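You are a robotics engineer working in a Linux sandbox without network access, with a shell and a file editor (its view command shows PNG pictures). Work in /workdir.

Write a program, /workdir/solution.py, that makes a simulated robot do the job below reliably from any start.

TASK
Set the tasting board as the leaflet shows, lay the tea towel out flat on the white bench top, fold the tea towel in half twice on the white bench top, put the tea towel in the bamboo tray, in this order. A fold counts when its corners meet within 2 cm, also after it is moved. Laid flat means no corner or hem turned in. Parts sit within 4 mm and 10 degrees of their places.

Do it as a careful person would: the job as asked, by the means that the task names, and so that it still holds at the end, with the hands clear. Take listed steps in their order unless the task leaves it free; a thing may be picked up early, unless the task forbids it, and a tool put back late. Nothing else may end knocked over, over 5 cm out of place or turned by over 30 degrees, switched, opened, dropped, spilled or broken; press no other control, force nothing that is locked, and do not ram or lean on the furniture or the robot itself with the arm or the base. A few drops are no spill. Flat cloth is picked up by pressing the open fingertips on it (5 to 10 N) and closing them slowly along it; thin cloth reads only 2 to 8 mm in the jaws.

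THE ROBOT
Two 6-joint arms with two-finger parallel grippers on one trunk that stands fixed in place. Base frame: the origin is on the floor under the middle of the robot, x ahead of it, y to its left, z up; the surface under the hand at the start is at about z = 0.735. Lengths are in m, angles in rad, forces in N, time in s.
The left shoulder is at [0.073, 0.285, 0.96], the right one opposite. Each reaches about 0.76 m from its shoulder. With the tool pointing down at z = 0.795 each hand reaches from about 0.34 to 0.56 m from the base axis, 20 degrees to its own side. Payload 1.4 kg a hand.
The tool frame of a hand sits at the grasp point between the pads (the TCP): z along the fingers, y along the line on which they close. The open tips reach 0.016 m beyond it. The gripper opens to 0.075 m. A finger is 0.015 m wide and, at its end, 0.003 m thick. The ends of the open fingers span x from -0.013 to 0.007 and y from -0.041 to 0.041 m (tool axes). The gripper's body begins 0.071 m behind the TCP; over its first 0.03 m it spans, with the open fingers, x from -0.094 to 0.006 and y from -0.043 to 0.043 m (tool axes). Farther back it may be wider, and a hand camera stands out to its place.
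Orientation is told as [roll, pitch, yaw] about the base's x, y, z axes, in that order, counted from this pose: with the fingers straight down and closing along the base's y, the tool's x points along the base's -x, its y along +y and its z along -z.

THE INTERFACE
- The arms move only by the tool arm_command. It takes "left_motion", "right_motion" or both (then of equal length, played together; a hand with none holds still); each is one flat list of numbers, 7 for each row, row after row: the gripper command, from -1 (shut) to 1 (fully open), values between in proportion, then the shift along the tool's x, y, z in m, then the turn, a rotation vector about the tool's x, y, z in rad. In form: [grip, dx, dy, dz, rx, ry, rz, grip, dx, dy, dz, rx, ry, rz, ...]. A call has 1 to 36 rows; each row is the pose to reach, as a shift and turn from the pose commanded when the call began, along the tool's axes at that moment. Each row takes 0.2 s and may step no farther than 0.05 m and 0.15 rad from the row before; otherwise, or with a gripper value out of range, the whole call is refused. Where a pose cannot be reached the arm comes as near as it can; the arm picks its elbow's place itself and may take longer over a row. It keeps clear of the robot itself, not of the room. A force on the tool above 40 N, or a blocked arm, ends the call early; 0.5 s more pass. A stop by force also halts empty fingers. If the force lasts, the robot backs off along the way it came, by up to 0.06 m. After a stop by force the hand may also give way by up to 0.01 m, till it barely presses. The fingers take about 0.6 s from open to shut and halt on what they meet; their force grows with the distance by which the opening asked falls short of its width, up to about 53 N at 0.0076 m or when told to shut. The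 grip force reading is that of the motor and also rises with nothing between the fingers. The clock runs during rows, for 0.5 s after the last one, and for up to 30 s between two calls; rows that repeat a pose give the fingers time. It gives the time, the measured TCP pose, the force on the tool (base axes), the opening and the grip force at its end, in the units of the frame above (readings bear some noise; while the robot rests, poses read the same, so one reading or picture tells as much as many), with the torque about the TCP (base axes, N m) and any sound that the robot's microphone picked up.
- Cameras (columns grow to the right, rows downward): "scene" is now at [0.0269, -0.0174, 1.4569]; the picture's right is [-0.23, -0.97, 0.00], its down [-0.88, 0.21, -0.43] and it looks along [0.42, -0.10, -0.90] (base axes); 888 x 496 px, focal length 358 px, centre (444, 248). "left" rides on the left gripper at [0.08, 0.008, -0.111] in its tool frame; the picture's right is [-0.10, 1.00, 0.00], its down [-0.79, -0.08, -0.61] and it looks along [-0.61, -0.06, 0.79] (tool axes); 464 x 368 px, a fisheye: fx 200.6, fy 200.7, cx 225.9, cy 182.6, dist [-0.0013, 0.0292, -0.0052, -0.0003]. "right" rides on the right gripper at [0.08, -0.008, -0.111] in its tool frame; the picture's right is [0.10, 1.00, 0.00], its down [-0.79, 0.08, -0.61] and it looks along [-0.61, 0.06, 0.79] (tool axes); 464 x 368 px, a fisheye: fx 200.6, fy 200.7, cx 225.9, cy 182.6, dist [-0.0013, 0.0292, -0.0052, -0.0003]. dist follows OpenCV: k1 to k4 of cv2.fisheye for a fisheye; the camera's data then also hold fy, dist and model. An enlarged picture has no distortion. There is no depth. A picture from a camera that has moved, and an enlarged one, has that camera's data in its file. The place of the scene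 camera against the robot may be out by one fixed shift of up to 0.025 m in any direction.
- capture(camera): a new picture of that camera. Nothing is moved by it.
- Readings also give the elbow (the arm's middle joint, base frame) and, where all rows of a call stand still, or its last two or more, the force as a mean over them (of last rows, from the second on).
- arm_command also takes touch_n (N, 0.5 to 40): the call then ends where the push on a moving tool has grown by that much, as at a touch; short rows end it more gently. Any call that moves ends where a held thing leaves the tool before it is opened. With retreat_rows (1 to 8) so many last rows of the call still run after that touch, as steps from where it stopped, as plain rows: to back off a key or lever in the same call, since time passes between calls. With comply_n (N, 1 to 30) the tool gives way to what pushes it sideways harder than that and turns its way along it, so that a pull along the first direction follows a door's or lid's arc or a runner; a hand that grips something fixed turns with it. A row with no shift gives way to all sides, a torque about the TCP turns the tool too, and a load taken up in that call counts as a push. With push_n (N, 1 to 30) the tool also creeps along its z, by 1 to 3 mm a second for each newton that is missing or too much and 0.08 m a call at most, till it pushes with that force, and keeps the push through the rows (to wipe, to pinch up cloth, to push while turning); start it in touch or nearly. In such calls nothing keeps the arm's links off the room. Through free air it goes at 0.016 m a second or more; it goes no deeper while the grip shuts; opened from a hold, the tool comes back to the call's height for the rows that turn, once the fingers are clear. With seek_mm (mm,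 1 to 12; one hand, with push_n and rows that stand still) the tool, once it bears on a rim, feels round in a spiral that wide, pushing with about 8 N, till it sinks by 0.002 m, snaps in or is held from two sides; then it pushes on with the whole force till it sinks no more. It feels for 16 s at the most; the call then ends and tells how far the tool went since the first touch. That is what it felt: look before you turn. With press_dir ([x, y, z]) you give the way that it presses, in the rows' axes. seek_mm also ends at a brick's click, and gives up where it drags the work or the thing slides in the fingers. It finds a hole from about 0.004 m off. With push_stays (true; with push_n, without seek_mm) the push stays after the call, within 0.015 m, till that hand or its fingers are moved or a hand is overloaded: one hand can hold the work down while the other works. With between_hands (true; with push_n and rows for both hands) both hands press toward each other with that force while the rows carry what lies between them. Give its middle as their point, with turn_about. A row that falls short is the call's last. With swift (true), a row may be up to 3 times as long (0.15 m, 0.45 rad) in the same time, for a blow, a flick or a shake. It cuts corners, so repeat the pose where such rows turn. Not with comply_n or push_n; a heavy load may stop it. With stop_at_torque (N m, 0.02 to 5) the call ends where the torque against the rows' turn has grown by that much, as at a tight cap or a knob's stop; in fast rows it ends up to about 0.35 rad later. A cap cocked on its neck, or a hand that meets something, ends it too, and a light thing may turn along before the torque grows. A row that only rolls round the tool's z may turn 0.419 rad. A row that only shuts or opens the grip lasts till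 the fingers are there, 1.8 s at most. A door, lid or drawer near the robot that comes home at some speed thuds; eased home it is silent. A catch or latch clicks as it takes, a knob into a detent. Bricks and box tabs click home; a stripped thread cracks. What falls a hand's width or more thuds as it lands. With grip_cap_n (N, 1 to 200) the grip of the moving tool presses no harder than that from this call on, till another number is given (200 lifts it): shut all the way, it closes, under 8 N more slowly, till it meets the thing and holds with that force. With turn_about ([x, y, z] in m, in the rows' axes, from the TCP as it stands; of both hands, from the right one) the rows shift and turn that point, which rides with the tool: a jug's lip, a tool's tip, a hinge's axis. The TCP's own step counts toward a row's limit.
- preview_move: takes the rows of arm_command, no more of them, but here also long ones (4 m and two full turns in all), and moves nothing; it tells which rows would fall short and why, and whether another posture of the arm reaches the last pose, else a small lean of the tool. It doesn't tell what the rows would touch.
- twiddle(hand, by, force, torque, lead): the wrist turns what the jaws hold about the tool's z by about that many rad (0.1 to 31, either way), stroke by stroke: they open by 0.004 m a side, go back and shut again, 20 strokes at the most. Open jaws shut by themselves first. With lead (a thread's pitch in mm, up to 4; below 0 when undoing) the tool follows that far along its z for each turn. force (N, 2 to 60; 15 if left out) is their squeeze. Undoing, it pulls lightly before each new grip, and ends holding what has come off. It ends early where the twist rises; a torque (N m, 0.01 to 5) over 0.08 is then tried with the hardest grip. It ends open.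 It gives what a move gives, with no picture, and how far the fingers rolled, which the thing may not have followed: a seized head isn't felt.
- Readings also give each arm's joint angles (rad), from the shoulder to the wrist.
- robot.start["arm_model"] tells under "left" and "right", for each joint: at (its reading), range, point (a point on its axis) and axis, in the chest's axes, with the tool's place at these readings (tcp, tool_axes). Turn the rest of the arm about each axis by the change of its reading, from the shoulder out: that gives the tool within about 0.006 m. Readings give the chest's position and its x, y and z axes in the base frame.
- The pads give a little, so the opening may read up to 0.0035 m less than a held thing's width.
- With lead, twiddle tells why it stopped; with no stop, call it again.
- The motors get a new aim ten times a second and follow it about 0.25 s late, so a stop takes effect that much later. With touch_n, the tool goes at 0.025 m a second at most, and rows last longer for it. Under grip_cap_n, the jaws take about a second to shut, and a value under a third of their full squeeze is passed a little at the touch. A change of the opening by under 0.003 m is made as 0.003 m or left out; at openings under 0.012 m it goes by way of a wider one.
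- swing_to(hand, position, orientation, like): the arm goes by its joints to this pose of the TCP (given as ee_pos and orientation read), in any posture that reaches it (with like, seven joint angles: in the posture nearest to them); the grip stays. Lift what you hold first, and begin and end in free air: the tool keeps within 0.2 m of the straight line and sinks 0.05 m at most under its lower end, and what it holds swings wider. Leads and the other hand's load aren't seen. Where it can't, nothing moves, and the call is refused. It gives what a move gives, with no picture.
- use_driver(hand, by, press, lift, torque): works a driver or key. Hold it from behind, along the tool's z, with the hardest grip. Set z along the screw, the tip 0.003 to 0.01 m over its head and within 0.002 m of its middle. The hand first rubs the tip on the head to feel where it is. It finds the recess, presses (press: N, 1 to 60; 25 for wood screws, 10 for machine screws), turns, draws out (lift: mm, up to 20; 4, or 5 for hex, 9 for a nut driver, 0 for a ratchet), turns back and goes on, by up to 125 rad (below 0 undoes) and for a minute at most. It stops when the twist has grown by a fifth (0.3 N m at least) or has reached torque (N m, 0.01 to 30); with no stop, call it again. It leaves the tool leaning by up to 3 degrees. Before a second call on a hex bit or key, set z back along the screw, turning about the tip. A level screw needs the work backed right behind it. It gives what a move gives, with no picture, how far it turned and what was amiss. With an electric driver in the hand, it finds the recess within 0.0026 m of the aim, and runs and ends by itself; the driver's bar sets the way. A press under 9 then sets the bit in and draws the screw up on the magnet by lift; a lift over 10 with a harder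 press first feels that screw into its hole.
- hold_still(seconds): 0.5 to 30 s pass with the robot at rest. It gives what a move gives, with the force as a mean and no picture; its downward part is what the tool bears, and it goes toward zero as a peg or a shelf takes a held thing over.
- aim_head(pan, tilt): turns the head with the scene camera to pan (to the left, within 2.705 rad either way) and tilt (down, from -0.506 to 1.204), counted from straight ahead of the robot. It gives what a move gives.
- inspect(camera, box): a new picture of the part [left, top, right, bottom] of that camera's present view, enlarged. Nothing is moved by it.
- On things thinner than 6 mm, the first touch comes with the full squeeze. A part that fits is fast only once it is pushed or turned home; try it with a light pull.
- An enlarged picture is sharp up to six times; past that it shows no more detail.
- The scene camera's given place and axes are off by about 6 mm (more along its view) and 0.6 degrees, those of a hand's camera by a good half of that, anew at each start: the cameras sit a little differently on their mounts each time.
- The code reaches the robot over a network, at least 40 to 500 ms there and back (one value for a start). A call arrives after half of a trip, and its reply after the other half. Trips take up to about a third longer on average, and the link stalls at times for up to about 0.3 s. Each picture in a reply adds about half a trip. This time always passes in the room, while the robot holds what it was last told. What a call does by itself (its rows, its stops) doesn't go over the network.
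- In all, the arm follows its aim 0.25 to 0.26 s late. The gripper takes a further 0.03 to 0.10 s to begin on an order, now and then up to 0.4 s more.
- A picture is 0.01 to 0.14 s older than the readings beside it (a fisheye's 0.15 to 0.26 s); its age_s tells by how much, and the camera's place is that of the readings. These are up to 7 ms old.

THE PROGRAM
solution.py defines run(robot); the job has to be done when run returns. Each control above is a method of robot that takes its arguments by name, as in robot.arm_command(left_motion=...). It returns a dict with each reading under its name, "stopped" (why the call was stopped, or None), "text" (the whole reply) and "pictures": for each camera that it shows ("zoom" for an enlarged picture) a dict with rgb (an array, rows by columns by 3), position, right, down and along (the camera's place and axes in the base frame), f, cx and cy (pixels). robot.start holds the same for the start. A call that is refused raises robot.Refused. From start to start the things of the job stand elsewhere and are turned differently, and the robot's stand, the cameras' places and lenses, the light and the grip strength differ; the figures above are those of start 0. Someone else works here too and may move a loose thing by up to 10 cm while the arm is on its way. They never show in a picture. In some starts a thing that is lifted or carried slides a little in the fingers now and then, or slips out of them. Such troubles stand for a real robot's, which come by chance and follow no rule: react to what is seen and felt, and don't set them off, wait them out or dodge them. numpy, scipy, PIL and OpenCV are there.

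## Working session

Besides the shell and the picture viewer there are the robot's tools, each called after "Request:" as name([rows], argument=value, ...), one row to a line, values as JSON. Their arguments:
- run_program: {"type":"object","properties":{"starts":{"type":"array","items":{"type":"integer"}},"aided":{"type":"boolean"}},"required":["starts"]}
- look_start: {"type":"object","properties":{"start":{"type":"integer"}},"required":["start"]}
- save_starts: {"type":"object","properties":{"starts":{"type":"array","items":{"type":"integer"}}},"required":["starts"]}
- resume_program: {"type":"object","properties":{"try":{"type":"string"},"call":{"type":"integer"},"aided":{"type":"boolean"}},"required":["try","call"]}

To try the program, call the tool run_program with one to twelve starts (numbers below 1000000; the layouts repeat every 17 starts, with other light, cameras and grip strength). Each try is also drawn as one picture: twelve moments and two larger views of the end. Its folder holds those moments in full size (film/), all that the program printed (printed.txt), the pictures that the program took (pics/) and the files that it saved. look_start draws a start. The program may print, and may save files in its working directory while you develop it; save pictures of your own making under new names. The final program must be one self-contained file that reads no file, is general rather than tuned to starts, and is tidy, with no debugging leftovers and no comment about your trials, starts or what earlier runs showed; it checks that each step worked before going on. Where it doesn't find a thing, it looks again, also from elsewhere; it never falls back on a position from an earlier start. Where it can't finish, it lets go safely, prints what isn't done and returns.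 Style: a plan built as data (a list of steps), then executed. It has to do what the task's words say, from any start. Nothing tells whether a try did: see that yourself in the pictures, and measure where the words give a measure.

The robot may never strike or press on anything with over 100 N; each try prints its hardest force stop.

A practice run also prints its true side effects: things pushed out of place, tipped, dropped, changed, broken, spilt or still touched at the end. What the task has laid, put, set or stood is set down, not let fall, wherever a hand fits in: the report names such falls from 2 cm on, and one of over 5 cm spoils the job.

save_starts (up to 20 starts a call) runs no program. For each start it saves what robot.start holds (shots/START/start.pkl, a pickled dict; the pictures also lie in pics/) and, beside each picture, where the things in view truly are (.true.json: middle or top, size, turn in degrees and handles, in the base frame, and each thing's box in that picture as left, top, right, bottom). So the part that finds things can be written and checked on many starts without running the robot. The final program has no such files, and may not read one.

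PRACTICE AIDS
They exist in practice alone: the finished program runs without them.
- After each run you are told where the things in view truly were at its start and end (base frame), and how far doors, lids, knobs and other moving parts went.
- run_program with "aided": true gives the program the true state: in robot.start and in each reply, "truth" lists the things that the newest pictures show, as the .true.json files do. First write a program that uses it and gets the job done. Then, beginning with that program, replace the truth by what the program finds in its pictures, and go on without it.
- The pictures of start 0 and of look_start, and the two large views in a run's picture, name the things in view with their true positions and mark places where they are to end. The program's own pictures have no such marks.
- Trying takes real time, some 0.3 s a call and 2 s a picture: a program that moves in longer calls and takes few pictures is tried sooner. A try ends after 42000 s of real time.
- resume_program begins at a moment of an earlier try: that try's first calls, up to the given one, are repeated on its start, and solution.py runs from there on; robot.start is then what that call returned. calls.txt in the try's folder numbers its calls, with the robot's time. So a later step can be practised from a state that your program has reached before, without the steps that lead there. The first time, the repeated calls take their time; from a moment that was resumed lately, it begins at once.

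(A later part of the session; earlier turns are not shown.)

```bash
cd /workdir; cat src/a_base.py src/b_arm.py src/d_space.py
```

```text
"""Sets the tasting board, then spreads, folds and puts away the tea towel."""
import contextlib
import itertools
import math
import re
from collections import namedtuple

import cv2
import numpy as np
from scipy import ndimage
from scipy.spatial.transform import Rotation

# ---------------------------------------------------------------- geometry

UP = np.array([0.0, 0.0, 1.0])
TOOL_DOWN = np.diag([-1.0, 1.0, -1.0])
BENCH_Z = 0.735


class Trouble(Exception):
    """A step can't go on as it is."""


class Pose(namedtuple("Pose", "p R")):
    """A place and axes; a @ b chains two poses, a(points) maps points."""

    def __matmul__(self, other):
        return Pose(self.p + self.R @ other.p, self.R @ other.R)

    def __call__(self, points):
        return np.asarray(points, float) @ self.R.T + self.p

    def inverse(self):
        return Pose(-self.R.T @ self.p, self.R.T)

    def shifted(self, by):
        return Pose(self.p + by, self.R)

    def at_height(self, z):
        return Pose(at(self.p, z), self.R)

    def toward(self, other, share):
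        return Pose(self.p + share * (other.p - self.p), self.R @ rot(share * rotvec(self.R.T @ other.R)))

    @property
    def yaw(self):
        return bearing(self.R[:, 0])


def norm(v):
    return np.linalg.norm(v, axis=-1)


def unit(v):
    v = np.asarray(v, float)
    return v / np.maximum(norm(v), 1e-12)[..., None]


def at(xy, z):
    return np.array([xy[0], xy[1], z], float)


def lifted(xy, z):
    xy = np.asarray(xy, float)[..., :2]
    return np.concatenate([xy, np.broadcast_to(z, xy.shape[:-1])[..., None]], -1)


def rot(v):
    return cv2.Rodrigues(np.asarray(v, float))[0]


def rotvec(R):
    return Rotation.from_matrix(R).as_rotvec()


def turn_between(a, b):
    """The smallest rotation that takes direction a to direction b."""
    axis = np.cross(a, b)
    return rot(unit(axis) * math.atan2(norm(axis), a @ b))


def wrap(angle):
    return (angle + np.pi) % (2 * np.pi) - np.pi


def heading(angle):
    return np.stack([np.cos(angle), np.sin(angle)], -1)


def bearing(v):
    return math.atan2(v[1], v[0])


def across(v):
    return np.array([-v[1], v[0]])


def upright(p, yaw=0.0):
    return Pose(np.asarray(p, float), rot(UP * yaw))


def tool_axes(yaw, lean=0.0, roll=0.0):
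    """Fingers down, then leaning forward toward the heading yaw."""
    return rot(UP * yaw) @ rot([0, -lean, 0]) @ rot([roll, 0, 0]) @ TOOL_DOWN


def floats(values):
    return [float(v) for v in values]
# ---------------------------------------------------------------- the arms

SIDES = {"left": 1.0, "right": -1.0}
OTHER = {"left": "right", "right": "left"}
JOINT_LOW = np.array([-2.583, -1.536, 0.035, -1.536, 0.035, -2.059])
JOINT_HIGH = np.array([3.019, 2.059, 3.054, 1.536, 3.107, 2.059])
JOINT_STIFFNESS = np.array([80.0, 80.0, 80.0, 10.0, 10.0, 10.0])
JOINT_DRAG = np.array([0.004, 0.013, 0.011, 0.007, 0.006, 0.006])  # how far friction holds a joint back
UPPER_ARM, FOREARM, FOREARM_BEND = 0.264, math.hypot(0.06, 0.245), math.atan2(0.06, 0.245)
FULL_OPENING, TIP = 0.075, 0.016
# Balls (x, y, z, radius) in the tool's axes that the robot keeps off its own body.
HULL = np.array([[0.083, 0, -0.135, 0.019], [-0.011, 0.039, -0.045, 0.03], [-0.011, -0.039, -0.045, 0.03],
                 [-0.07, 0.017, -0.079, 0.05], [-0.07, -0.017, -0.079, 0.05], [-0.044, 0, -0.168, 0.059]])


def shoulder(hand):
    return np.array([0.06, 0.3 * SIDES[hand], 0.96])


def joints_for(hand, pose):
    """The elbow-up joint angles for a pose of the tool; out of reach, those of the stretched arm."""
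    side, x, z = SIDES[hand], pose.R[:, 0], pose.R[:, 2]
    wrist = pose.p - 0.1664 * z - 0.044 * x - shoulder(hand)
    swing = bearing(wrist)
    c, s = math.cos(swing), math.sin(swing)
    pitch = math.atan2(z[0] * c + z[1] * s, z[2]) % (2 * math.pi)
    out = wrist[0] * c + wrist[1] * s - 0.074 * math.sin(pitch) - 0.02
    up = wrist[2] - 0.074 * math.cos(pitch)
    cosine = (out * out + up * up - UPPER_ARM ** 2 - FOREARM ** 2) / (2 * UPPER_ARM * FOREARM)
    bend = math.acos(min(max(cosine, -1), 1))
    lift = math.atan2(out, up) - math.atan2(FOREARM * math.sin(bend), UPPER_ARM + FOREARM * math.cos(bend))
    elbow = bend + FOREARM_BEND
    axis = np.array([c * math.cos(pitch), s * math.cos(pitch), -math.sin(pitch)])
    return np.array([-side * swing, lift, elbow, wrap(pitch - lift - elbow),
                     math.acos(min(max(side * (z[0] * s - z[1] * c), -1), 1)),
                     side * math.atan2(axis @ pose.R[:, 1], axis @ x)])


def slack(hand, pose):
    """How easily an arm takes a pose: 0 at the end of its reach or of a joint's range, 1 and more with ease."""
    q = joints_for(hand, pose)
    spare = (UPPER_ARM + FOREARM) * (1 - math.cos((q[2] - FOREARM_BEND) / 2))
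    return min((q - JOINT_LOW).min() / 0.2, (JOINT_HIGH - q).min() / 0.2, (spare - 0.004) / 0.03)


def body_gap(hand, pose):
    """How far a hand is from where the robot would stop it short of its base or the arm's mount."""
    points = pose(HULL[:, :3])
    outside = np.abs(points - [0, 0, 0.5]) - [0.16, 0.43, 0.372]
    base = norm(np.maximum(outside, 0)) + np.minimum(outside.max(-1), 0)
    mount = np.hypot(norm((points - shoulder(hand))[:, :2]), np.maximum(points[:, 2] - 1.0, 0)) - 0.059
    return (np.minimum(base, mount) - HULL[:, 3]).min()


def arm_at(hand, q):
    """The tool's pose, the joints' places and the joints' axes at these angles."""
    s = SIDES[hand]
    points = np.array([[0.06, 0.3 * s, 0.92], [0.08, 0.3 * s, 0.96], [0.08, 0.3 * s, 1.224], [0.02, 0.3 * s, 1.469],
                       [0.02, 0.3 * s, 1.543], [0.02, 0.3 * s, 1.543], [0.064, 0.1336 * s, 1.543]])
    axes = np.array([[0, 0, -s], [0, 1, 0], [0, 1, 0], [0, 1, 0], [-s, 0, 0], [0, 1, 0]])
    R = np.array([[1, 0, 0], [0, 0, -s], [0, s, 0]])
    for j in range(6):
        turn = rot(axes[j] * q[j])
        points[j + 1:] = (points[j + 1:] - points[j]) @ turn.T + points[j]
        axes[j + 1:] = axes[j + 1:] @ turn.T
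        R = turn @ R
    return Pose(points[6], R), points[:6], axes


def wrist_axes(hand, pose):
    """The directions about which the wrist's three joints turn the tool."""
    z = pose.R[:, 2]
    pitch = at(across(heading(bearing(pose([-0.044, 0, -0.1664]) - shoulder(hand)))), 0)
    return np.array([pitch, unit(np.cross(pitch, z)), z])


def wind_up(hand, q, force):
    """The joints' extra lead that makes the tool press with this force."""
    tool, points, axes = arm_at(hand, q)
    return np.cross(axes, tool.p - points) @ force / JOINT_STIFFNESS


def rows_between(a, b, pace, turn):
    return max(1, math.ceil(norm(b.p - a.p) / pace), math.ceil(norm(rotvec(a.R.T @ b.R)) / turn))


class Stopped(Trouble):
    """The robot ended a move early."""


class Rig:
    """The robot, with moves that make up for the friction in its soft joints and for its readings' errors.

    Poses are as the scene camera has the room; readings and aims are as the robot has them."""

    def __init__(self, robot):
        self.robot = robot
        self.state = dict(robot.start)
        self.aim = {hand: self.reading(hand) for hand in SIDES}
        self.opening = {hand: self.width(hand) for hand in SIDES}
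        self.drag = {hand: np.zeros(6) for hand in SIDES}
        self.offset = {hand: np.zeros(3) for hand in SIDES}
        self.twist = {hand: np.zeros(3) for hand in SIDES}
        self.friction = {hand: JOINT_DRAG for hand in SIDES}
        self.camera_shift = {camera: np.zeros(3) for camera in ("scene", *SIDES)}

    def call(self, tool, **arguments):
        try:
            reply = getattr(self.robot, tool)(**arguments)
        except self.robot.Refused as refusal:
            raise Trouble(f"{tool} was refused: {refusal}") from None
        self.state.update(reply)
        return reply

    def reading(self, hand):
        turn = Rotation.from_euler("xyz", self.state[hand + "_orientation"]).as_matrix()
        return Pose(np.array(self.state[hand + "_ee_pos"], float), turn @ TOOL_DOWN)

    def wrist_error(self, hand, reading):
        return rot(self.twist[hand] @ wrist_axes(hand, reading))

    def pose(self, hand):
        reading = self.reading(hand)
        return Pose(reading.p + self.offset[hand], self.wrist_error(hand, reading) @ reading.R)

    def as_read(self, hand, pose):
        reading = pose
        for _ in range(2):
            reading = Pose(pose.p - self.offset[hand], self.wrist_error(hand, reading).T @ pose.R)
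        return reading

    def slack(self, hand, pose):
        pose = self.as_read(hand, pose)
        return min(slack(hand, pose), (body_gap(hand, pose) - 0.012) / 0.015)

    def can_go(self, routes):
        """Whether the robot would take the hands through these poses together."""
        legs, motions = max(map(len, routes.values())), {}
        for hand, way in routes.items():
            poses = [way[min(leg, len(way) - 1)] for leg in np.unique(np.linspace(0, legs - 1, 36).round().astype(int))]
            steps = [self.aim[hand].inverse() @ self.as_read(hand, pose) for pose in poses]
            motions[hand + "_motion"] = floats(v for step in steps for v in (0.0, *step.p, *rotvec(step.R)))
        try:
            return "fall short" not in self.robot.preview_move(**motions)["text"]
        except self.robot.Refused:
            return True

    def width(self, hand):
        return self.state[hand + "_gripper_width"]

    def elbow_up(self, hand):
        """Whether the arm stands in the posture that the moves here reckon with."""
        angles = np.delete(self.state[hand + "_joint angles"], 2)
        return np.abs(angles - joints_for(hand, self.reading(hand))).max() < 0.15

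    def lead(self, hand):
        return joints_for(hand, self.aim[hand]) - joints_for(hand, self.reading(hand))

    def view(self, camera, picture, white=None):
        view = View(picture, white, self.camera_shift[camera])
        if camera in SIDES:
            view.pose = self.pose(camera) @ self.reading(camera).inverse() @ view.pose
        return view

    def look(self, camera):
        if camera in SIDES:
            self.call("hold_still", seconds=0.5)
        return self.view(camera, self.call("capture", camera=camera)["pictures"][camera])

    def zoom(self, camera, view, points):
        reply = self.call("inspect", camera=camera, box=view.box_round(points))
        return self.view(camera, reply["pictures"]["zoom"], view.white)

    def shift_camera(self, camera, views, by):
        """Corrects a camera's given place, for these views and from now on."""
        self.camera_shift[camera] = self.camera_shift[camera] + views[0].pose.R.T @ by
        for view in views:
            view.pose = view.pose.shifted(by)

    def register(self, hand, views, seen, known):
        """Corrects a hand's pose and its camera's views so that a thing seen by it is where it is known to be."""
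        change = known @ seen.inverse()
        tool, reading = change @ self.pose(hand), self.reading(hand)
        self.offset[hand] = tool.p - reading.p
        self.twist[hand] = np.linalg.solve(wrist_axes(hand, reading).T, rotvec(tool.R @ reading.R.T))
        for view in views:
            view.pose = change @ view.pose

    def swing(self, hand, pose):
        pose = self.as_read(hand, pose)
        angles = Rotation.from_matrix(pose.R @ TOOL_DOWN).as_euler("xyz")
        like = np.insert(joints_for(hand, pose), 2, 0.0)
        reply = self.call("swing_to", hand=hand, position=floats(pose.p), orientation=floats(angles), like=floats(like))
        self.aim[hand] = self.reading(hand) if reply["stopped"] else pose
        self.drag[hand] = np.clip(self.lead(hand), -JOINT_DRAG, JOINT_DRAG)
        if reply["stopped"]:
            raise Stopped(reply["stopped"])

    def play(self, rows, **options):
        """Sends rows of (aim, opening) to one hand or both."""
        for first in range(0, len(next(iter(rows.values()))), 36):
            part = {hand: rows[hand][first:first + 36] for hand in rows}
            motions = {}
            for hand in rows:
                steps = [(self.aim[hand].inverse() @ aim, opening) for aim, opening in part[hand]]
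                motions[hand + "_motion"] = floats(
                    v for step, opening in steps
                    for v in (np.clip(2 * opening / FULL_OPENING - 1, -1, 1), *step.p, *rotvec(step.R)))
            reply = self.call("arm_command", **motions, **options)
            short = re.search(r"\w+ hand out of reach[^\n]*", reply["text"])
            for hand in rows:
                self.aim[hand], self.opening[hand] = part[hand][-1]
                if reply["stopped"] or short:
                    self.aim[hand] = self.reading(hand)
            if reply["stopped"] or short:
                raise Stopped(reply["stopped"] or short.group(0))

    def move(self, routes, opening=None, pace=0.03, turn=0.11, force=None):
        """Takes hands from where they are through poses; at the last they press with force, if one is given."""
        legs = range(max(map(len, routes.values())))
        routes = {hand: [self.reading(hand)] + [self.as_read(hand, way[min(leg, len(way) - 1)]) for leg in legs]
                  for hand, way in routes.items()}
        counts = [max(rows_between(*way[leg:leg + 2], pace, turn) for way in routes.values()) for leg in legs]
        rows = {}
        for hand, way in routes.items():
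            poses = [way[leg].toward(way[leg + 1], (k + 1) / counts[leg]) for leg in legs for k in range(counts[leg])]
            q, drag, aims = joints_for(hand, way[0]), self.drag[hand], []
            for pose in poses:
                last, q = q, joints_for(hand, pose)
                drag = np.clip(drag + 8 * (q - last), -JOINT_DRAG, JOINT_DRAG)
                aims.append(self.ahead(hand, pose, drag))
            if force is not None:
                aims.append(self.ahead(hand, poses[-1], drag + wind_up(hand, q, force)))
            self.drag[hand] = drag
            goal = self.opening[hand] if opening is None else opening
            rows[hand] = list(zip(aims, np.linspace(self.opening[hand], goal, len(aims) + 1)[1:]))
        self.play(self.spaced(rows))

    @staticmethod
    def ahead(hand, pose, lead):
        """The aim that lies ahead of a pose by these joint angles."""
        q = joints_for(hand, pose)
        return arm_at(hand, q + lead)[0] @ (arm_at(hand, q)[0].inverse() @ pose)

    def spaced(self, rows):
        """The rows, with more put in where a step would be too long."""
        result, last = {hand: [] for hand in rows}, {hand: self.aim[hand] for hand in rows}
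        for row in zip(*rows.values()):
            count = max(rows_between(last[hand], aim, 0.049, 0.148) for hand, (aim, _) in zip(rows, row))
            for hand, (aim, opening) in zip(rows, row):
                result[hand] += [(last[hand].toward(aim, (k + 1) / count), opening) for k in range(count)]
                last[hand] = aim
        return result

    def settle(self, hand, pose, sink=False):
        """Backs a hand off and brings it down onto a pose close by; with sink, it only goes on down.

        Each joint turns the same way every time, so that its friction and play repeat."""
        pose = self.as_read(hand, pose)
        rise = joints_for(hand, pose.shifted(0.007 * UP)) - joints_for(hand, pose)
        way = np.where(rise < -1e-5, -1.0, 1.0)
        lead, back = -way * self.friction[hand], rise + 0.006 * way
        if sink:
            aims = [self.ahead(hand, self.reading(hand).toward(pose, share), lead) for share in (0.25, 0.5, 0.75, 1)]
        else:
            leads = [back + 1.5 * way * JOINT_DRAG] * 2 + [lead + share * back for share in (1, 0.6, 0.3, 0)]
            aims = [self.ahead(hand, pose, each) for each in leads]
        self.play(self.spaced({hand: [(aim, self.opening[hand]) for aim in aims]}))
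        self.drag[hand] = -way * JOINT_DRAG
        if not sink:
            felt = np.clip(-way * self.lead(hand), -JOINT_DRAG, 3 * JOINT_DRAG)
            self.friction[hand] = 0.35 * self.friction[hand] + 0.65 * felt

    def grip(self, hands, opening, rows=1, **options):
        self.play({hand: [(self.aim[hand], w) for w in np.linspace(self.opening[hand], opening, rows + 1)[1:]]
                   for hand in hands}, **options)
# ---------------------------------------------------------------- room for the hands

# An upright block from the bench to its top, with its corners rounded by a radius that adds to its size.
Block = namedtuple("Block", "pose half radius top")
ROBOT_BLOCKS = [Block(upright([-0.04, 0, 0]), np.array([0.2, 0.425]), 0.0, 0.85),
                *(Block(upright(shoulder(hand)), np.zeros(2), 0.08, 1.05) for hand in SIDES)]


def hand_balls(opening):
    """Balls (x, y, z, radius) in the tool's axes that stand for the fingers, the gripper and its camera."""
    balls = [(x, side * (opening / 2 + 0.002 + 0.06 * back), TIP - 0.003 - back, 0.003 + 0.06 * back)
             for side in (-1, 1) for back in (0.0, 0.01, 0.02, 0.032, 0.044, 0.056)
             for x in np.linspace(0.003, -0.005 - back, 2 + int(back / 0.012))]
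    balls += [(x, side * (opening / 2 + 0.004), -0.047, 0.009) for side in (-1, 1) for x in (-0.072, -0.087)]
    balls += [(x, y, -0.085, 0.016) for x in (-0.08, -0.044, -0.008) for y in (-0.03, 0.0, 0.03)]
    balls += [(-0.044, 0, -0.125, 0.04), (-0.044, 0, -0.175, 0.05), (0.08, 0, -0.111, 0.018), (0.035, 0, -0.135, 0.012)]
    return np.array(balls)


def robot_mask(rig, view):
    """The part of a picture that the robot's base, arms and hands take up."""
    cube = np.array(list(itertools.product((-1, 1), repeat=3)))
    clouds = [cube * [0.165, 0.43, 0.05] + [0, 0, 0.8]]
    for hand in SIDES:
        tool, joints, _ = arm_at(hand, joints_for(hand, rig.reading(hand)))
        links = [*joints[1:5], tool([-0.044, 0, -0.09])]
        clouds += [np.concatenate([a + 0.045 * cube, b + 0.045 * cube]) for a, b in zip(links, links[1:])]
        clouds += [tool(ball[:3] + ball[3] * cube) for ball in hand_balls(rig.width(hand))]
    return view.covered(clouds, 2)


class Room:
    """Blocks to keep clear of."""

    def __init__(self, blocks):
        self.blocks = list(blocks)
        self.middles = np.array([block.pose.p[:2] for block in self.blocks]).reshape(-1, 1, 2)
        self.axes = np.array([block.pose.R[:2, :2] for block in self.blocks]).reshape(-1, 2, 2)
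        self.halves = np.array([block.half for block in self.blocks]).reshape(-1, 1, 2)
        self.radii, self.tops = np.array([block[2:] for block in self.blocks]).reshape(-1, 2).T[..., None]

    def distance(self, points):
        outside = np.abs((points[:, :2] - self.middles) @ self.axes) - self.halves
        beside = norm(np.maximum(outside, 0)) + np.minimum(outside.max(-1), 0) - self.radii
        return np.maximum(beside, points[:, 2] - self.tops).min(0, initial=1.0)

    def gap(self, tool, balls):
        """The least distance of balls that ride on the tool."""
        return (self.distance(tool(balls[:, :3])) - balls[:, 3]).min()


def arms_gap(poses, balls):
    """How much room to spare the two hands, and the forearms behind them, leave each other in these poses."""
    gaps = []
    for cloud, margin in ((balls, 0.02), (HULL, 0.014)):
        left, right = (poses[hand](cloud[:, :3]) for hand in SIDES)
        gaps.append((norm(left[:, None] - right) - cloud[:, 3:] - cloud[:, 3]).min() - margin)
    left, right = (np.linspace(*arm_at(hand, joints_for(hand, poses[hand]))[1][[2, 4]], 7) for hand in SIDES)
    return min(*gaps, norm(left[:, None] - right).min() - 0.13)


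def facing_out(hand, point):
    """The heading from a shoulder to a point."""
    return bearing(np.asarray(point)[:2] - shoulder(hand)[:2])


def tool_yaw(pose):
    return wrap(bearing(pose.R[:, 1]) - np.pi / 2)


def drawn_in(rig, hand, pose, least=0.2):
    """The pose, brought toward the shoulder (or away from it) as far as it takes for the arm to reach it."""
    inward = -at(heading(facing_out(hand, pose.p)), 0)
    options = (pose.shifted(inward * by) for by in (*np.arange(0, 0.2, 0.005), *np.arange(-0.02, -0.2, -0.02)))
    return next((option for option in options if rig.slack(hand, option) > least), pose)


def way_round(rig, hand, a, b):
    """Poses from a to b round the shoulder, with the wrist turning the way that it can."""
    ends = []
    for pose in (a, b):
        out = facing_out(hand, pose.p)
        ends.append([out, norm((pose.p - shoulder(hand))[:2]), wrap(tool_yaw(pose) - out), pose.p[2]])
    ends = np.array(ends)
    tilts = [Pose(np.zeros(3), rot(-UP * tool_yaw(pose)) @ pose.R) for pose in (a, b)]
    count = max(2, math.ceil(norm(b.p - a.p) / 0.028), math.ceil(norm(rotvec(a.R.T @ b.R)) / 0.1),
                math.ceil(abs(ends[1, 2] - ends[0, 2]) / 0.2))
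    way = []
    for share in np.arange(1, count) / count:
        out, radius, turn, z = ends[0] + share * (ends[1] - ends[0])
        place = at(shoulder(hand)[:2] + radius * heading(out), z)
        way.append(drawn_in(rig, hand, Pose(place, rot(UP * (out + turn)) @ tilts[0].toward(tilts[1], share).R), 0.05))
    return way + [b]


def way_over(rig, hand, b, balls, room, spare=0.014):
    """The lowest way that rises from where the hand is, keeps clear of the room and ends straight over b."""
    a = rig.pose(hand)
    for z in np.arange(max(a.p[2], b.p[2]), max(a.p[2], b.p[2]) + 0.2, 0.005):
        up, over = (drawn_in(rig, hand, pose.at_height(z), 0.02) for pose in (a, b))
        way = way_round(rig, hand, up, over)
        ends = min(room.gap(up, balls), room.gap(over, balls), spare)
        if ends > 0.4 * spare and all(room.gap(pose, balls) >= ends - 0.001 for pose in way):
            break
    return [up, *way]
```

```bash
cd /workdir; cat src/f_world.py src/h_cloth.py; cat dev/hook.py dev/big.py dev/tops.py
```

```text
# ---------------------------------------------------------------- what is where

BRISK = {"pace": 0.044, "turn": 0.135}


def parked(hand):
    return Pose(np.array([0.06, 0.56 * SIDES[hand], 0.97]), tool_axes(1.5 * SIDES[hand]))


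def part_blocks(part):
    pose, kind = upright(part.pose.p, part.pose.yaw), part.kind
    base = pose.p[2]
    if kind is LID:
        return [Block(pose, np.zeros(2), kind.radius, base + 0.013), Block(pose, np.zeros(2), 0.007, base + kind.height)]
    blocks = [Block(pose, np.zeros(2), kind.radius, base + kind.height)]
    if kind is POT:
        blocks.append(Block(pose, np.array([0.048, 0.0]), 0.005, base + 0.045))
    return blocks


class Job:
    """The robot and what is known of the bench."""

    def __init__(self, robot):
        self.rig = Rig(robot)
        self.bench = self.board = self.leaflet = self.tray = None
        self.placed = {}  # by seat name: the part's pose in the board's axes
        self.loose, self.cloth_blocks = [], []
        self.held = {}  # by hand: the part in it, posed in the tool's axes
        self.tuned = set()  # the hands whose cameras have been set against their fingers
        self.sighted = set()  # the hands that have been set right by the board or the tray
        self.failed = []  # ways of taking hold that came to nothing
        self.place = None  # where the towel is laid out; x points away from the robot
        self.folds = []  # for each fold, the way from its crease to the loose edges
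        self.chance = np.random.default_rng(0)

    def blocks(self, without=None, tray_open=False):
        blocks = [*ROBOT_BLOCKS, Block(self.board, BOARD_HALF, 0.0, BOARD_Z)]
        if self.leaflet:
            blocks.append(self.leaflet)
        if self.tray and tray_open:
            wall = upright([TRAY_HALF[0] - 0.004, 0, 0])
            blocks += [Block(self.tray @ upright([0, 0, 0], side * np.pi / 2) @ wall, np.array([0.004, TRAY_HALF[1]]), 0.0,
                             TRAY_RIM_Z) for side in range(4)]
        elif self.tray:
            blocks.append(Block(self.tray, TRAY_HALF, 0.0, TRAY_RIM_Z))
        return blocks + [block for part in self.on_board() + self.loose if part is not without
                         for block in part_blocks(part)]

    def on_board(self):
        return [Part(seat.kind, self.board @ self.placed[seat.name]) for seat in SEATS if seat.name in self.placed]

    def in_open(self, point, margin):
        """Whether a point is on the bench, and neither on nor behind the leaflet."""
        behind = self.leaflet and beyond_edge(self.leaflet.pose @ upright([0.3, 0, 0]),
                                              self.leaflet.half + [0.31, 0.1], point) < 0
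        return beyond_edge(self.bench, BENCH_HALF, point) < -margin and not behind

    def over(self, hand, pose, z, least=0.05):
        """A pose at a height over another, drawn in till it is in reach and clear of the leaflet."""
        pose, balls = drawn_in(self.rig, hand, pose.at_height(z), least), hand_balls(0.05)
        for _ in range(20 if self.leaflet else 0):
            if Room([self.leaflet]).gap(pose, balls) < 0.02:
                pose = pose.shifted(-0.005 * at(heading(facing_out(hand, pose.p)), 0))
        return pose

    def rising(self, hand):
        """The way that lifts an empty hand well over the things on the bench."""
        pose = self.rig.pose(hand)
        return [self.over(hand, pose, z) for z in (0.83, 0.9) if z > pose.p[2] + 0.015] or [pose]

    def park(self):
        """Takes both arms out of the scene camera's view."""
        rig = self.rig
        hands = [hand for hand in SIDES if norm(rig.pose(hand).p - parked(hand).p) > 0.05]
        for hand in [hand for hand in hands if not rig.elbow_up(hand)]:
            rig.swing(hand, parked(hand))
            hands.remove(hand)
        ways = {hand: self.rising(hand) for hand in hands}
        if ways:
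            rig.move({hand: way + way_round(rig, hand, way[-1], parked(hand)) for hand, way in ways.items()}, **BRISK)

    def way_to(self, hand, pose):
        """The way of an empty hand to well over a pose."""
        up = self.rising(hand)
        return up + way_round(self.rig, hand, up[-1], self.over(hand, pose, max(pose.p[2], 0.9), 0.3))

    def parted(self, poses):
        """Poses of the hands, moved aside toward their shoulders as far as it takes for them to rise and turn freely."""
        balls, room = hand_balls(0.04), Room(self.blocks())
        for _ in range(15 if len(poses) > 1 else 0):
            if arms_gap(poses, balls) > 0.06:
                break
            steps = {hand: pose.shifted(0.01 * at(unit((shoulder(hand) - pose.p)[:2] + [0.25, 0]), 0))
                     for hand, pose in poses.items()}
            poses = {hand: step if room.gap(step, balls) > 0.015 and self.rig.slack(hand, step) > 0.02 else poses[hand]
                     for hand, step in steps.items()}
        return poses

    def come_to(self, goals, opening):
        """Brings empty hands down to poses from above."""
        rig, aside = self.rig, self.parted(goals)
        rig.move({hand: self.way_to(hand, pose) for hand, pose in aside.items()}, opening, **BRISK)
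        rig.move({hand: [self.over(hand, pose, max(pose.p[2], 0.84), 0.02), pose] + [goals[hand]] * (aside is not goals)
                  for hand, pose in aside.items()})

    def survey(self):
        """Looks the bench over with the arms out of the way; gives the picture."""
        rig = self.rig
        self.park()
        view = rig.look("scene")
        if self.tray is None:
            tray, score = find_tray(view, WORK_MIDDLE, 0.75, [])
            self.tray = levelled(tray, BENCH_Z) if score > 0.75 else None
        board, close = board_in_scene(rig, view, self.tray)
        if self.board is None:
            rig.shift_camera("scene", [view, close], UP * (BOARD_Z - board.p[2]))
            board = board.at_height(BOARD_Z)
            self.bench = find_bench(view, robot_mask(rig, view))
            self.placed = {seat.name: seat.place for seat in seats_filled(close, board)}
        else:
            board = Pose(close.on_level(close.project(board.p), BOARD_Z), board.R)
        self.board = levelled(board, BOARD_Z)
        self.leaflet = find_leaflet(view, self.bench, self.board) or self.leaflet
        others = [block for block in (Block(self.board, BOARD_HALF, 0.0, BOARD_Z), self.leaflet) if block]
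        tray, score = find_tray(view, WORK_MIDDLE, 0.75, others)
        if score > 0.55:
            self.tray = levelled(tray, BENCH_Z)
        self.cloth_blocks = self.heap_blocks(view)
        self.loose = self.loose_parts(view) if len(self.placed) < len(SEATS) else []
        dbg("survey", self.board.p, np.degrees(self.board.yaw), list(self.placed), *[(p.kind.name, p.pose.p.round(3).tolist()) for p in self.loose])
        return view

    def heap_blocks(self, view):
        """Posts that stand for the crumpled towel."""
        chart = Chart(WORK_MIDDLE, 0.6, 0.005, BENCH_Z + 0.01)
        cloth = (chart.draw(view, is_cloth(view)) > 0.5) & (beyond_edge(self.bench, BENCH_HALF, chart.points) < -0.02)
        depth = ndimage.distance_transform_edt(opened(cloth, 1))[::4, ::4] * chart.cell
        return [Block(upright(point), np.zeros(2), 0.011, BENCH_Z + min(0.02 + inset, 0.055))
                for point, inset in zip(chart.points[::4, ::4][depth > 0], depth[depth > 0])]

    def loose_parts(self, view):
        parts = []
        for kind in (POT, LID, CUP):
            for spot in spots_of(kind, view, WORK_MIDDLE, 0.75):
                taken = any(norm(spot - part.pose.p[:2]) < 0.033 for part in self.on_board() + parts)
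                if taken or not self.in_open(spot, 0.005):
                    continue
                base = BOARD_Z - 0.002 if beyond_edge(self.board, BOARD_HALF, spot) < 0 else BENCH_Z
                middle = view.on_level(view.project(at(spot, BENCH_Z + 0.7 * kind.height)), base + 0.7 * kind.height)
                close = self.rig.zoom("scene", view, middle + 0.065 * np.concatenate([np.eye(3), -np.eye(3)]))
                fit = fit_part(kind.edges, close, upright(at(middle, base)), [0.005, 0.005, 0.0005], 0.01)
                if fit.share > 0.5:
                    pose = spout_turn(close, fit.pose, np.arange(-3.1, 3.2, 0.1)) if kind is POT else fit.pose
                    parts.append(Part(kind, levelled(pose, base)))
                else:
                    dbg("not a", kind.name, spot, fit.share)
        return parts

    def hand_view(self, hand):
        """A picture by a hand's camera, whose place is set against the fingertips at the first chance."""
        rig = self.rig
        view = rig.look(hand)
        if hand not in self.tuned and hand not in self.held and rig.width(hand) > 0.03:
            tool = rig.pose(hand)
            fit = fit_pose([view], lambda eye, reach: finger_edges(rig.width(hand)), tool,
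                           [0.004, 0.004, 0.004, 0, 0, 0], [0.006, 0.004, 0.002, 0.001])
            dbg("fingers", hand, tool.inverse()(fit.pose.p), fit.share)
            if fit.share > 0.7:
                rig.shift_camera(hand, [view], tool.p - fit.pose.p)
                self.tuned.add(hand)
        return view

    def finger_mask(self, hand, view):
        tool = self.rig.pose(hand)
        return view.covered([tool(cloud) for cloud in finger_clouds(self.rig.width(hand))], 2).astype(np.float32)

    def sight_board(self, hand, view, parts=()):
        """Sets a hand right by the board as its camera sees it; True if the board is not where it was."""
        hidden = np.maximum(not_board(view), view.covered([part.pose(part.kind.body) for part in parts], 3))
        seen = sight_slab(view, self.board, BOARD_HALF, board_edges, hidden)
        moved = norm(seen.p - self.board.p) > 0.035 or abs(wrap(seen.yaw - self.board.yaw)) > 0.17
        if moved:
            self.board = levelled(seen, BOARD_Z)
        self.rig.register(hand, [view], seen, self.board)
        self.sighted.add(hand)
        return moved

    def sight_tray(self, hand, view):
        """Sets a hand right by the tray as its camera sees it."""
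        rim = self.tray.at_height(TRAY_RIM_Z)
        seen = sight_slab(view, rim, TRAY_HALF, tray_edges, not_board(view))
        if norm(seen.p - rim.p) > 0.04:
            raise Trouble("the tray isn't where it was")
        self.rig.register(hand, [view], seen, rim)
        self.sighted.add(hand)


def sight_slab(view, guess, half, edges, hidden):
    """The pose of the board or the tray in a picture by a hand's camera."""
    def fitted(start, reaches):
        return fit_pose([view], edges, start, [0.012, 0.012, 0.008, 0.04, 0.04, 0.08],
                        [*reaches, 0.006, 0.003, 0.002, 0.001], [hidden])

    fit = fitted(guess, [])
    if fit.share < 0.75:
        chart = Chart(guess.p, 0.27, 0.004, guess.p[2])
        rough, _ = find_slab(chart, wood_evidence(view, chart), half, guess.yaw + np.arange(-0.6, 0.61, 0.06))
        fit = max(fit, *(fitted(start, reaches) for start in (guess, rough) for reaches in ([0.012], [0.02, 0.012])),
                  key=lambda f: f.share)
    dbg("slab seen", (fit.pose.p - guess.p) * 1e3, np.degrees(rotvec(fit.pose.R @ guess.R.T)), fit.share)
    if fit.share < 0.5:
        raise Trouble("the hand's camera doesn't show the board or the tray clearly")
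    return fit.pose
# ---------------------------------------------------------------- seeing the towel

TOWEL_SIDE = 0.29

# A point of the towel's outline, the directions of its two legs, and how much it looks like a corner of the hem.
Corner = namedtuple("Corner", "point back ahead trust index")


def cloth_points(view, bench):
    """The places on the bench that the towel covers in a picture by the scene camera."""
    chart = Chart(WORK_MIDDLE, 0.75, 0.004)
    mask = (chart.draw(view, is_cloth(view)) > 0.5) & (beyond_edge(bench, BENCH_HALF, chart.points) < 0.02)
    found = blobs(closed(opened(mask, 1), 3), 0.003 / chart.cell ** 2)
    if not found:
        raise Trouble("the tea towel isn't in view")
    return chart.points[found[0]]


def fit_line(points):
    """The middle of points, the direction of their line from the first to the last, and their spread about it."""
    middle = points.mean(0)
    _, spread, axes = np.linalg.svd(points - middle, full_matrices=False)
    return middle, axes[0] * np.sign(axes[0] @ (points[-1] - points[0])), spread[1] / math.sqrt(len(points))


def cross(a, b):
    return a[..., 0] * b[..., 1] - a[..., 1] * b[..., 0]


class Cloth:
    """The towel in an enlarged picture, drawn from above. line: its outline, counterclockwise, 1 mm a step."""

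    def __init__(self, view, points, z=BENCH_Z + 0.001):
        low, high = points.min(0), points.max(0)
        self.chart = chart = Chart((low + high) / 2, (high - low).max() / 2 + 0.04, 0.001, z)
        teal = chart.draw(view, np.maximum(view.teal, 0))
        self.mask = ndimage.binary_fill_holes(blobs(teal > 0.4 * np.median(teal[opened(teal > 0.05, 2)]), 100)[0])
        self.shade = np.log(chart.draw(view, view.light) + 0.02)
        self.depth = ndimage.distance_transform_edt(self.mask).astype(np.float32) * chart.cell
        self.area = self.mask.sum() * chart.cell ** 2
        self.middle = chart.points[self.mask].mean(0)[:2]
        line = ndimage.gaussian_filter1d(chart.place(outline(self.mask)), 1.2, axis=0, mode="wrap")
        if cv2.contourArea(line.astype(np.float32), True) < 0:
            line = line[::-1]
        run = np.concatenate([[0], np.cumsum(norm(np.roll(line, -1, 0) - line))])
        steps = np.arange(0, run[-1], 0.001)
        self.line = np.stack([np.interp(steps, run[:-1], column, period=run[-1]) for column in line.T], 1)

    def inset(self, point, depth):
        """The nearest place to a point that lies so far inside the outline."""
        places = self.chart.points[np.abs(self.depth - depth) < self.chart.cell][:, :2]
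        return places[np.argmin(norm(places - point))]

    def depth_at(self, points):
        return self.chart.read(self.depth, points)

    def stretch(self, first, last):
        """The outline's points from one index to another."""
        return self.line[np.arange(first, last, 1 if last > first else -1) % len(self.line)]

    def corners(self):
        """The points where the outline turns sharply outward."""
        back, ahead = (unit(np.roll(self.line, k, 0) - self.line) for k in (10, -10))
        angles = np.arctan2(cross(ahead, back), np.sum(ahead * back, 1)) % (2 * np.pi)
        sharpest = (angles == ndimage.minimum_filter1d(angles, 25, mode="wrap")) & (angles < 2.5)
        return [max((self.corner_at(index, *legs) for legs in itertools.permutations((30, 30, 12), 2)), key=lambda c: c.trust)
                for index in np.flatnonzero(sharpest)]

    def corner_at(self, index, behind, before):
        """A hem's corner is square and sharp, has straight legs and lies flat, so that it is evenly lit."""
        a, back, bent_a = fit_line(self.stretch(index - 3, index - behind))
        b, ahead, bent_b = fit_line(self.stretch(index + 3, index + before))
        tip = self.line[index]
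        angle = math.atan2(cross(ahead, back), ahead @ back)
        meeting = a + back * cross(b - a, ahead) / cross(back, ahead) if 0.3 < angle < 2.6 else tip + 0.01
        wedge = np.linspace(0.25e-3, 1e-3, 8)
        shade = self.chart.read(self.shade, tip + wedge[:, None, None] * behind * back + wedge[:, None] * before * ahead)
        flaws = np.array([(angle - np.pi / 2) / 0.2, (bent_a + bent_b) / 0.0014, norm(meeting - tip) / 0.003,
                          shade.std() / 0.06, float(behind != before)])
        return Corner(meeting if norm(meeting - tip) < 0.004 else tip, back, ahead, 1 / (1 + flaws @ flaws / 2), index)

    def bow(self, a, b):
        """How far the outline from one corner on to another strays from the straight line between them."""
        points = self.stretch(a.index, a.index + (b.index - a.index) % len(self.line))
        return np.abs(cross(points - a.point, unit(b.point - a.point))).max()

    def edge_near(self, point, reach):
        """The outline round a point, with that point as its origin."""
        along = lifted(unit(np.roll(self.line, -3, 0) - np.roll(self.line, 3, 0)), 0.0)
        edge = Edge(lifted(self.line - point[:2], 0.0), along, np.cross(along, UP), "teal", 0.03)
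        return part_of(edge, (norm(edge.points) < reach) & (np.arange(len(along)) % 3 == 0))

    def box(self):
        """The smallest rectangle round the outline: its corners, counterclockwise."""
        corners = cv2.boxPoints(cv2.minAreaRect(self.line.astype(np.float32))).astype(float)
        return corners if cv2.contourArea(corners.astype(np.float32), True) > 0 else corners[::-1]

    def quad(self):
        """The corners, counterclockwise, where the lines along the outline's four sides meet."""
        box, lines = self.box(), []
        for a, b in zip(box, np.roll(box, -1, 0)):
            share, inset = (self.line - a) @ (b - a) / norm(b - a) ** 2, cross(unit(b - a), self.line - a)
            points = self.line[(np.abs(share - 0.5) < 0.38) & (inset < 0.03)].astype(np.float32)
            fit = cv2.fitLine(points, cv2.DIST_L1, 0, 1e-5, 1e-4)[:, 0] if len(points) > 20 else [*unit(b - a), *a]
            lines.append(np.reshape(fit, (2, 2)).astype(float))
        return np.array([p + u * cross(q - p, v) / cross(u, v) for (u, p), (v, q) in zip(np.roll(lines, 1, 0), lines)])

    def misses(self, points):
        """How far points lie from the outline."""
        return norm(np.asarray(points)[:, None] - self.line).min(1)


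def sides_of(polygon):
    return norm(np.roll(polygon, -1, 0) - polygon)
import time as _time, pickle as _pickle, traceback as _tb
np.set_printoptions(precision=3,suppress=True,linewidth=200)
_log=open('dbg.txt','w'); _S=dict(n=0,rig=None,t0=_time.time(),views=[])
def _towel():
    t=[x for x in _S.get('truth') or [] if x['name']=='tea towel' and 'own_corners' in x]; return t[0] if t else None
def dbg(*a):
    if a and isinstance(a[0],str) and a[0]=='TRUE':
        t=_towel(); r=_S['rig']
        if not t: return
        C=np.array(t['own_corners']); _S.setdefault('marks',[]).append(dict(n=_S['n'],tag=a[1],C=C,open=t.get('lies_open'),top=t['top_z'],tools={h:tuple(r.pose(h)) for h in SIDES},w={h:r.width(h) for h in SIDES}))
        a=a+(t.get('lies_open'),t['top_z'],(C*1000).round().astype(int).tolist(),*[(h[0],(tips_of(r.pose(h))*1000).round().astype(int).tolist(),round(r.width(h)*1000,1)) for h in SIDES if r.pose(h).p[0]>0.1])
    r=_S['rig']; t=r.state.get('clock',0) if r else 0
    print(f"{_S['n']:4d} {t:6.1f}",*[np.round(x,4) if isinstance(x,(float,np.ndarray,np.floating)) else x for x in a],file=_log,flush=True)
_call=Rig.call
def _c(self,tool,**k):
    _S['rig']=self; r=_call(self,tool,**k); _S['n']+=1
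    if tool=='arm_command':
        _S.setdefault('calls',[]).append(dict(n=_S['n'],k=k,aim={h:tuple(self.aim[h]) for h in SIDES},st={a:b for a,b in r.items() if a not in('pictures','truth')}))
        if r['stopped'] or 'out of reach' in r['text']: dbg('STOP',(r['stopped'] or '')[:80],*[(h[0],self.pose(h).p.round(3).tolist(),r[h+'_contact_force']) for h in SIDES],'gap %.3f'%arms_gap({h:self.reading(h) for h in SIDES},hand_balls(0.03)))
    if r.get('truth') is not None: _S['truth']=r['truth']
    return r
Rig.call=_c
_view=Rig.view
def _v(self,camera,picture,white=None):
    v=_view(self,camera,picture,white)
    _S['views'].append(dict(n=_S['n'],cam=camera,pic={k:(cv2.imencode('.png',x)[1] if k=='rgb' else x) for k,x in picture.items()},white=v.white,pose=tuple(v.pose),truth=_S.get('truth'),tools={h:tuple(self.pose(h)) for h in SIDES},state={k:x for k,x in self.state.items() if k not in('pictures','text','truth','arm_model')}))
    return v
Rig.view=_v
_print=print
def print(*a,**k):
    if 'file' not in k:
        dbg('PRINT',*a)
        if str(a[0]).startswith('lay the towel out flat:'): return
    _print(*a,**k)
_run=run
def run(robot):
    try: globals().get('main',_run)(robot)
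    except Exception:
        dbg(_tb.format_exc()); _print(_tb.format_exc()[-600:])
    finally:
        _pickle.dump(_S['views'],open('views.pkl','wb')); _pickle.dump(_S.get('marks',[]),open('marks.pkl','wb')); _pickle.dump(_S.get('calls',[]),open('calls.pkl','wb')); _print('real',int(_time.time()-_S['t0']),'clock',_S['rig'].state.get('clock'),'calls',_S['n'])
from t16 import *
ims=[]
for a in sys.argv[2:]:
    run,ns=a.split(':'); V=views(run)
    for k in ns.split(','):
        e=V[int(k)]; v=view_of(e); c=cloth_of(v); s=c.shade-ndimage.gaussian_filter(np.where(c.mask,c.shade,np.median(c.shade[c.mask])),25)
        g=np.clip(128+700*ndimage.gaussian_filter(s,0.8),0,255).astype(np.uint8); g[~c.mask]=255; im=cv2.cvtColor(cv2.resize(g,(600,600),interpolation=cv2.INTER_CUBIC),cv2.COLOR_GRAY2BGR)
        cv2.putText(im,f'{k} {g.shape[0]}mm',(5,20),0,0.6,(0,0,255),1); ims.append(im)
mont(ims,'../pics/a.png',int(sys.argv[1]),1)
from t16 import *
# tops.py cols size run[:n,n] ...   top-down pictures of all looks
ims=[]
for a in sys.argv[3:]:
    run,*ns=a.split(':'); V=views(run); last=None
    L=[int(n) for n in ns[0].split(',')] if ns else [int(l.split()[0]) for l in open(glob.glob(f'/workdir/runs/{run}')[0]+'/dbg.txt') if 'TRUE look' in l][1:]
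    for k in L:
        t=towel_truth(V[k]); C=np.array(t['own_corners']) if t else None
        if t and last is not None and np.abs(C-last).max()<0.002: continue
        last=C; v=view_of(V[k]); ims.append(draw(cloth_of(v),C,f'{run[-7:]} {k} {t and t.get("lies_open")}',int(sys.argv[2]),v)[0])
mont(ims,'../pics/a.png',int(sys.argv[1]),1)
```

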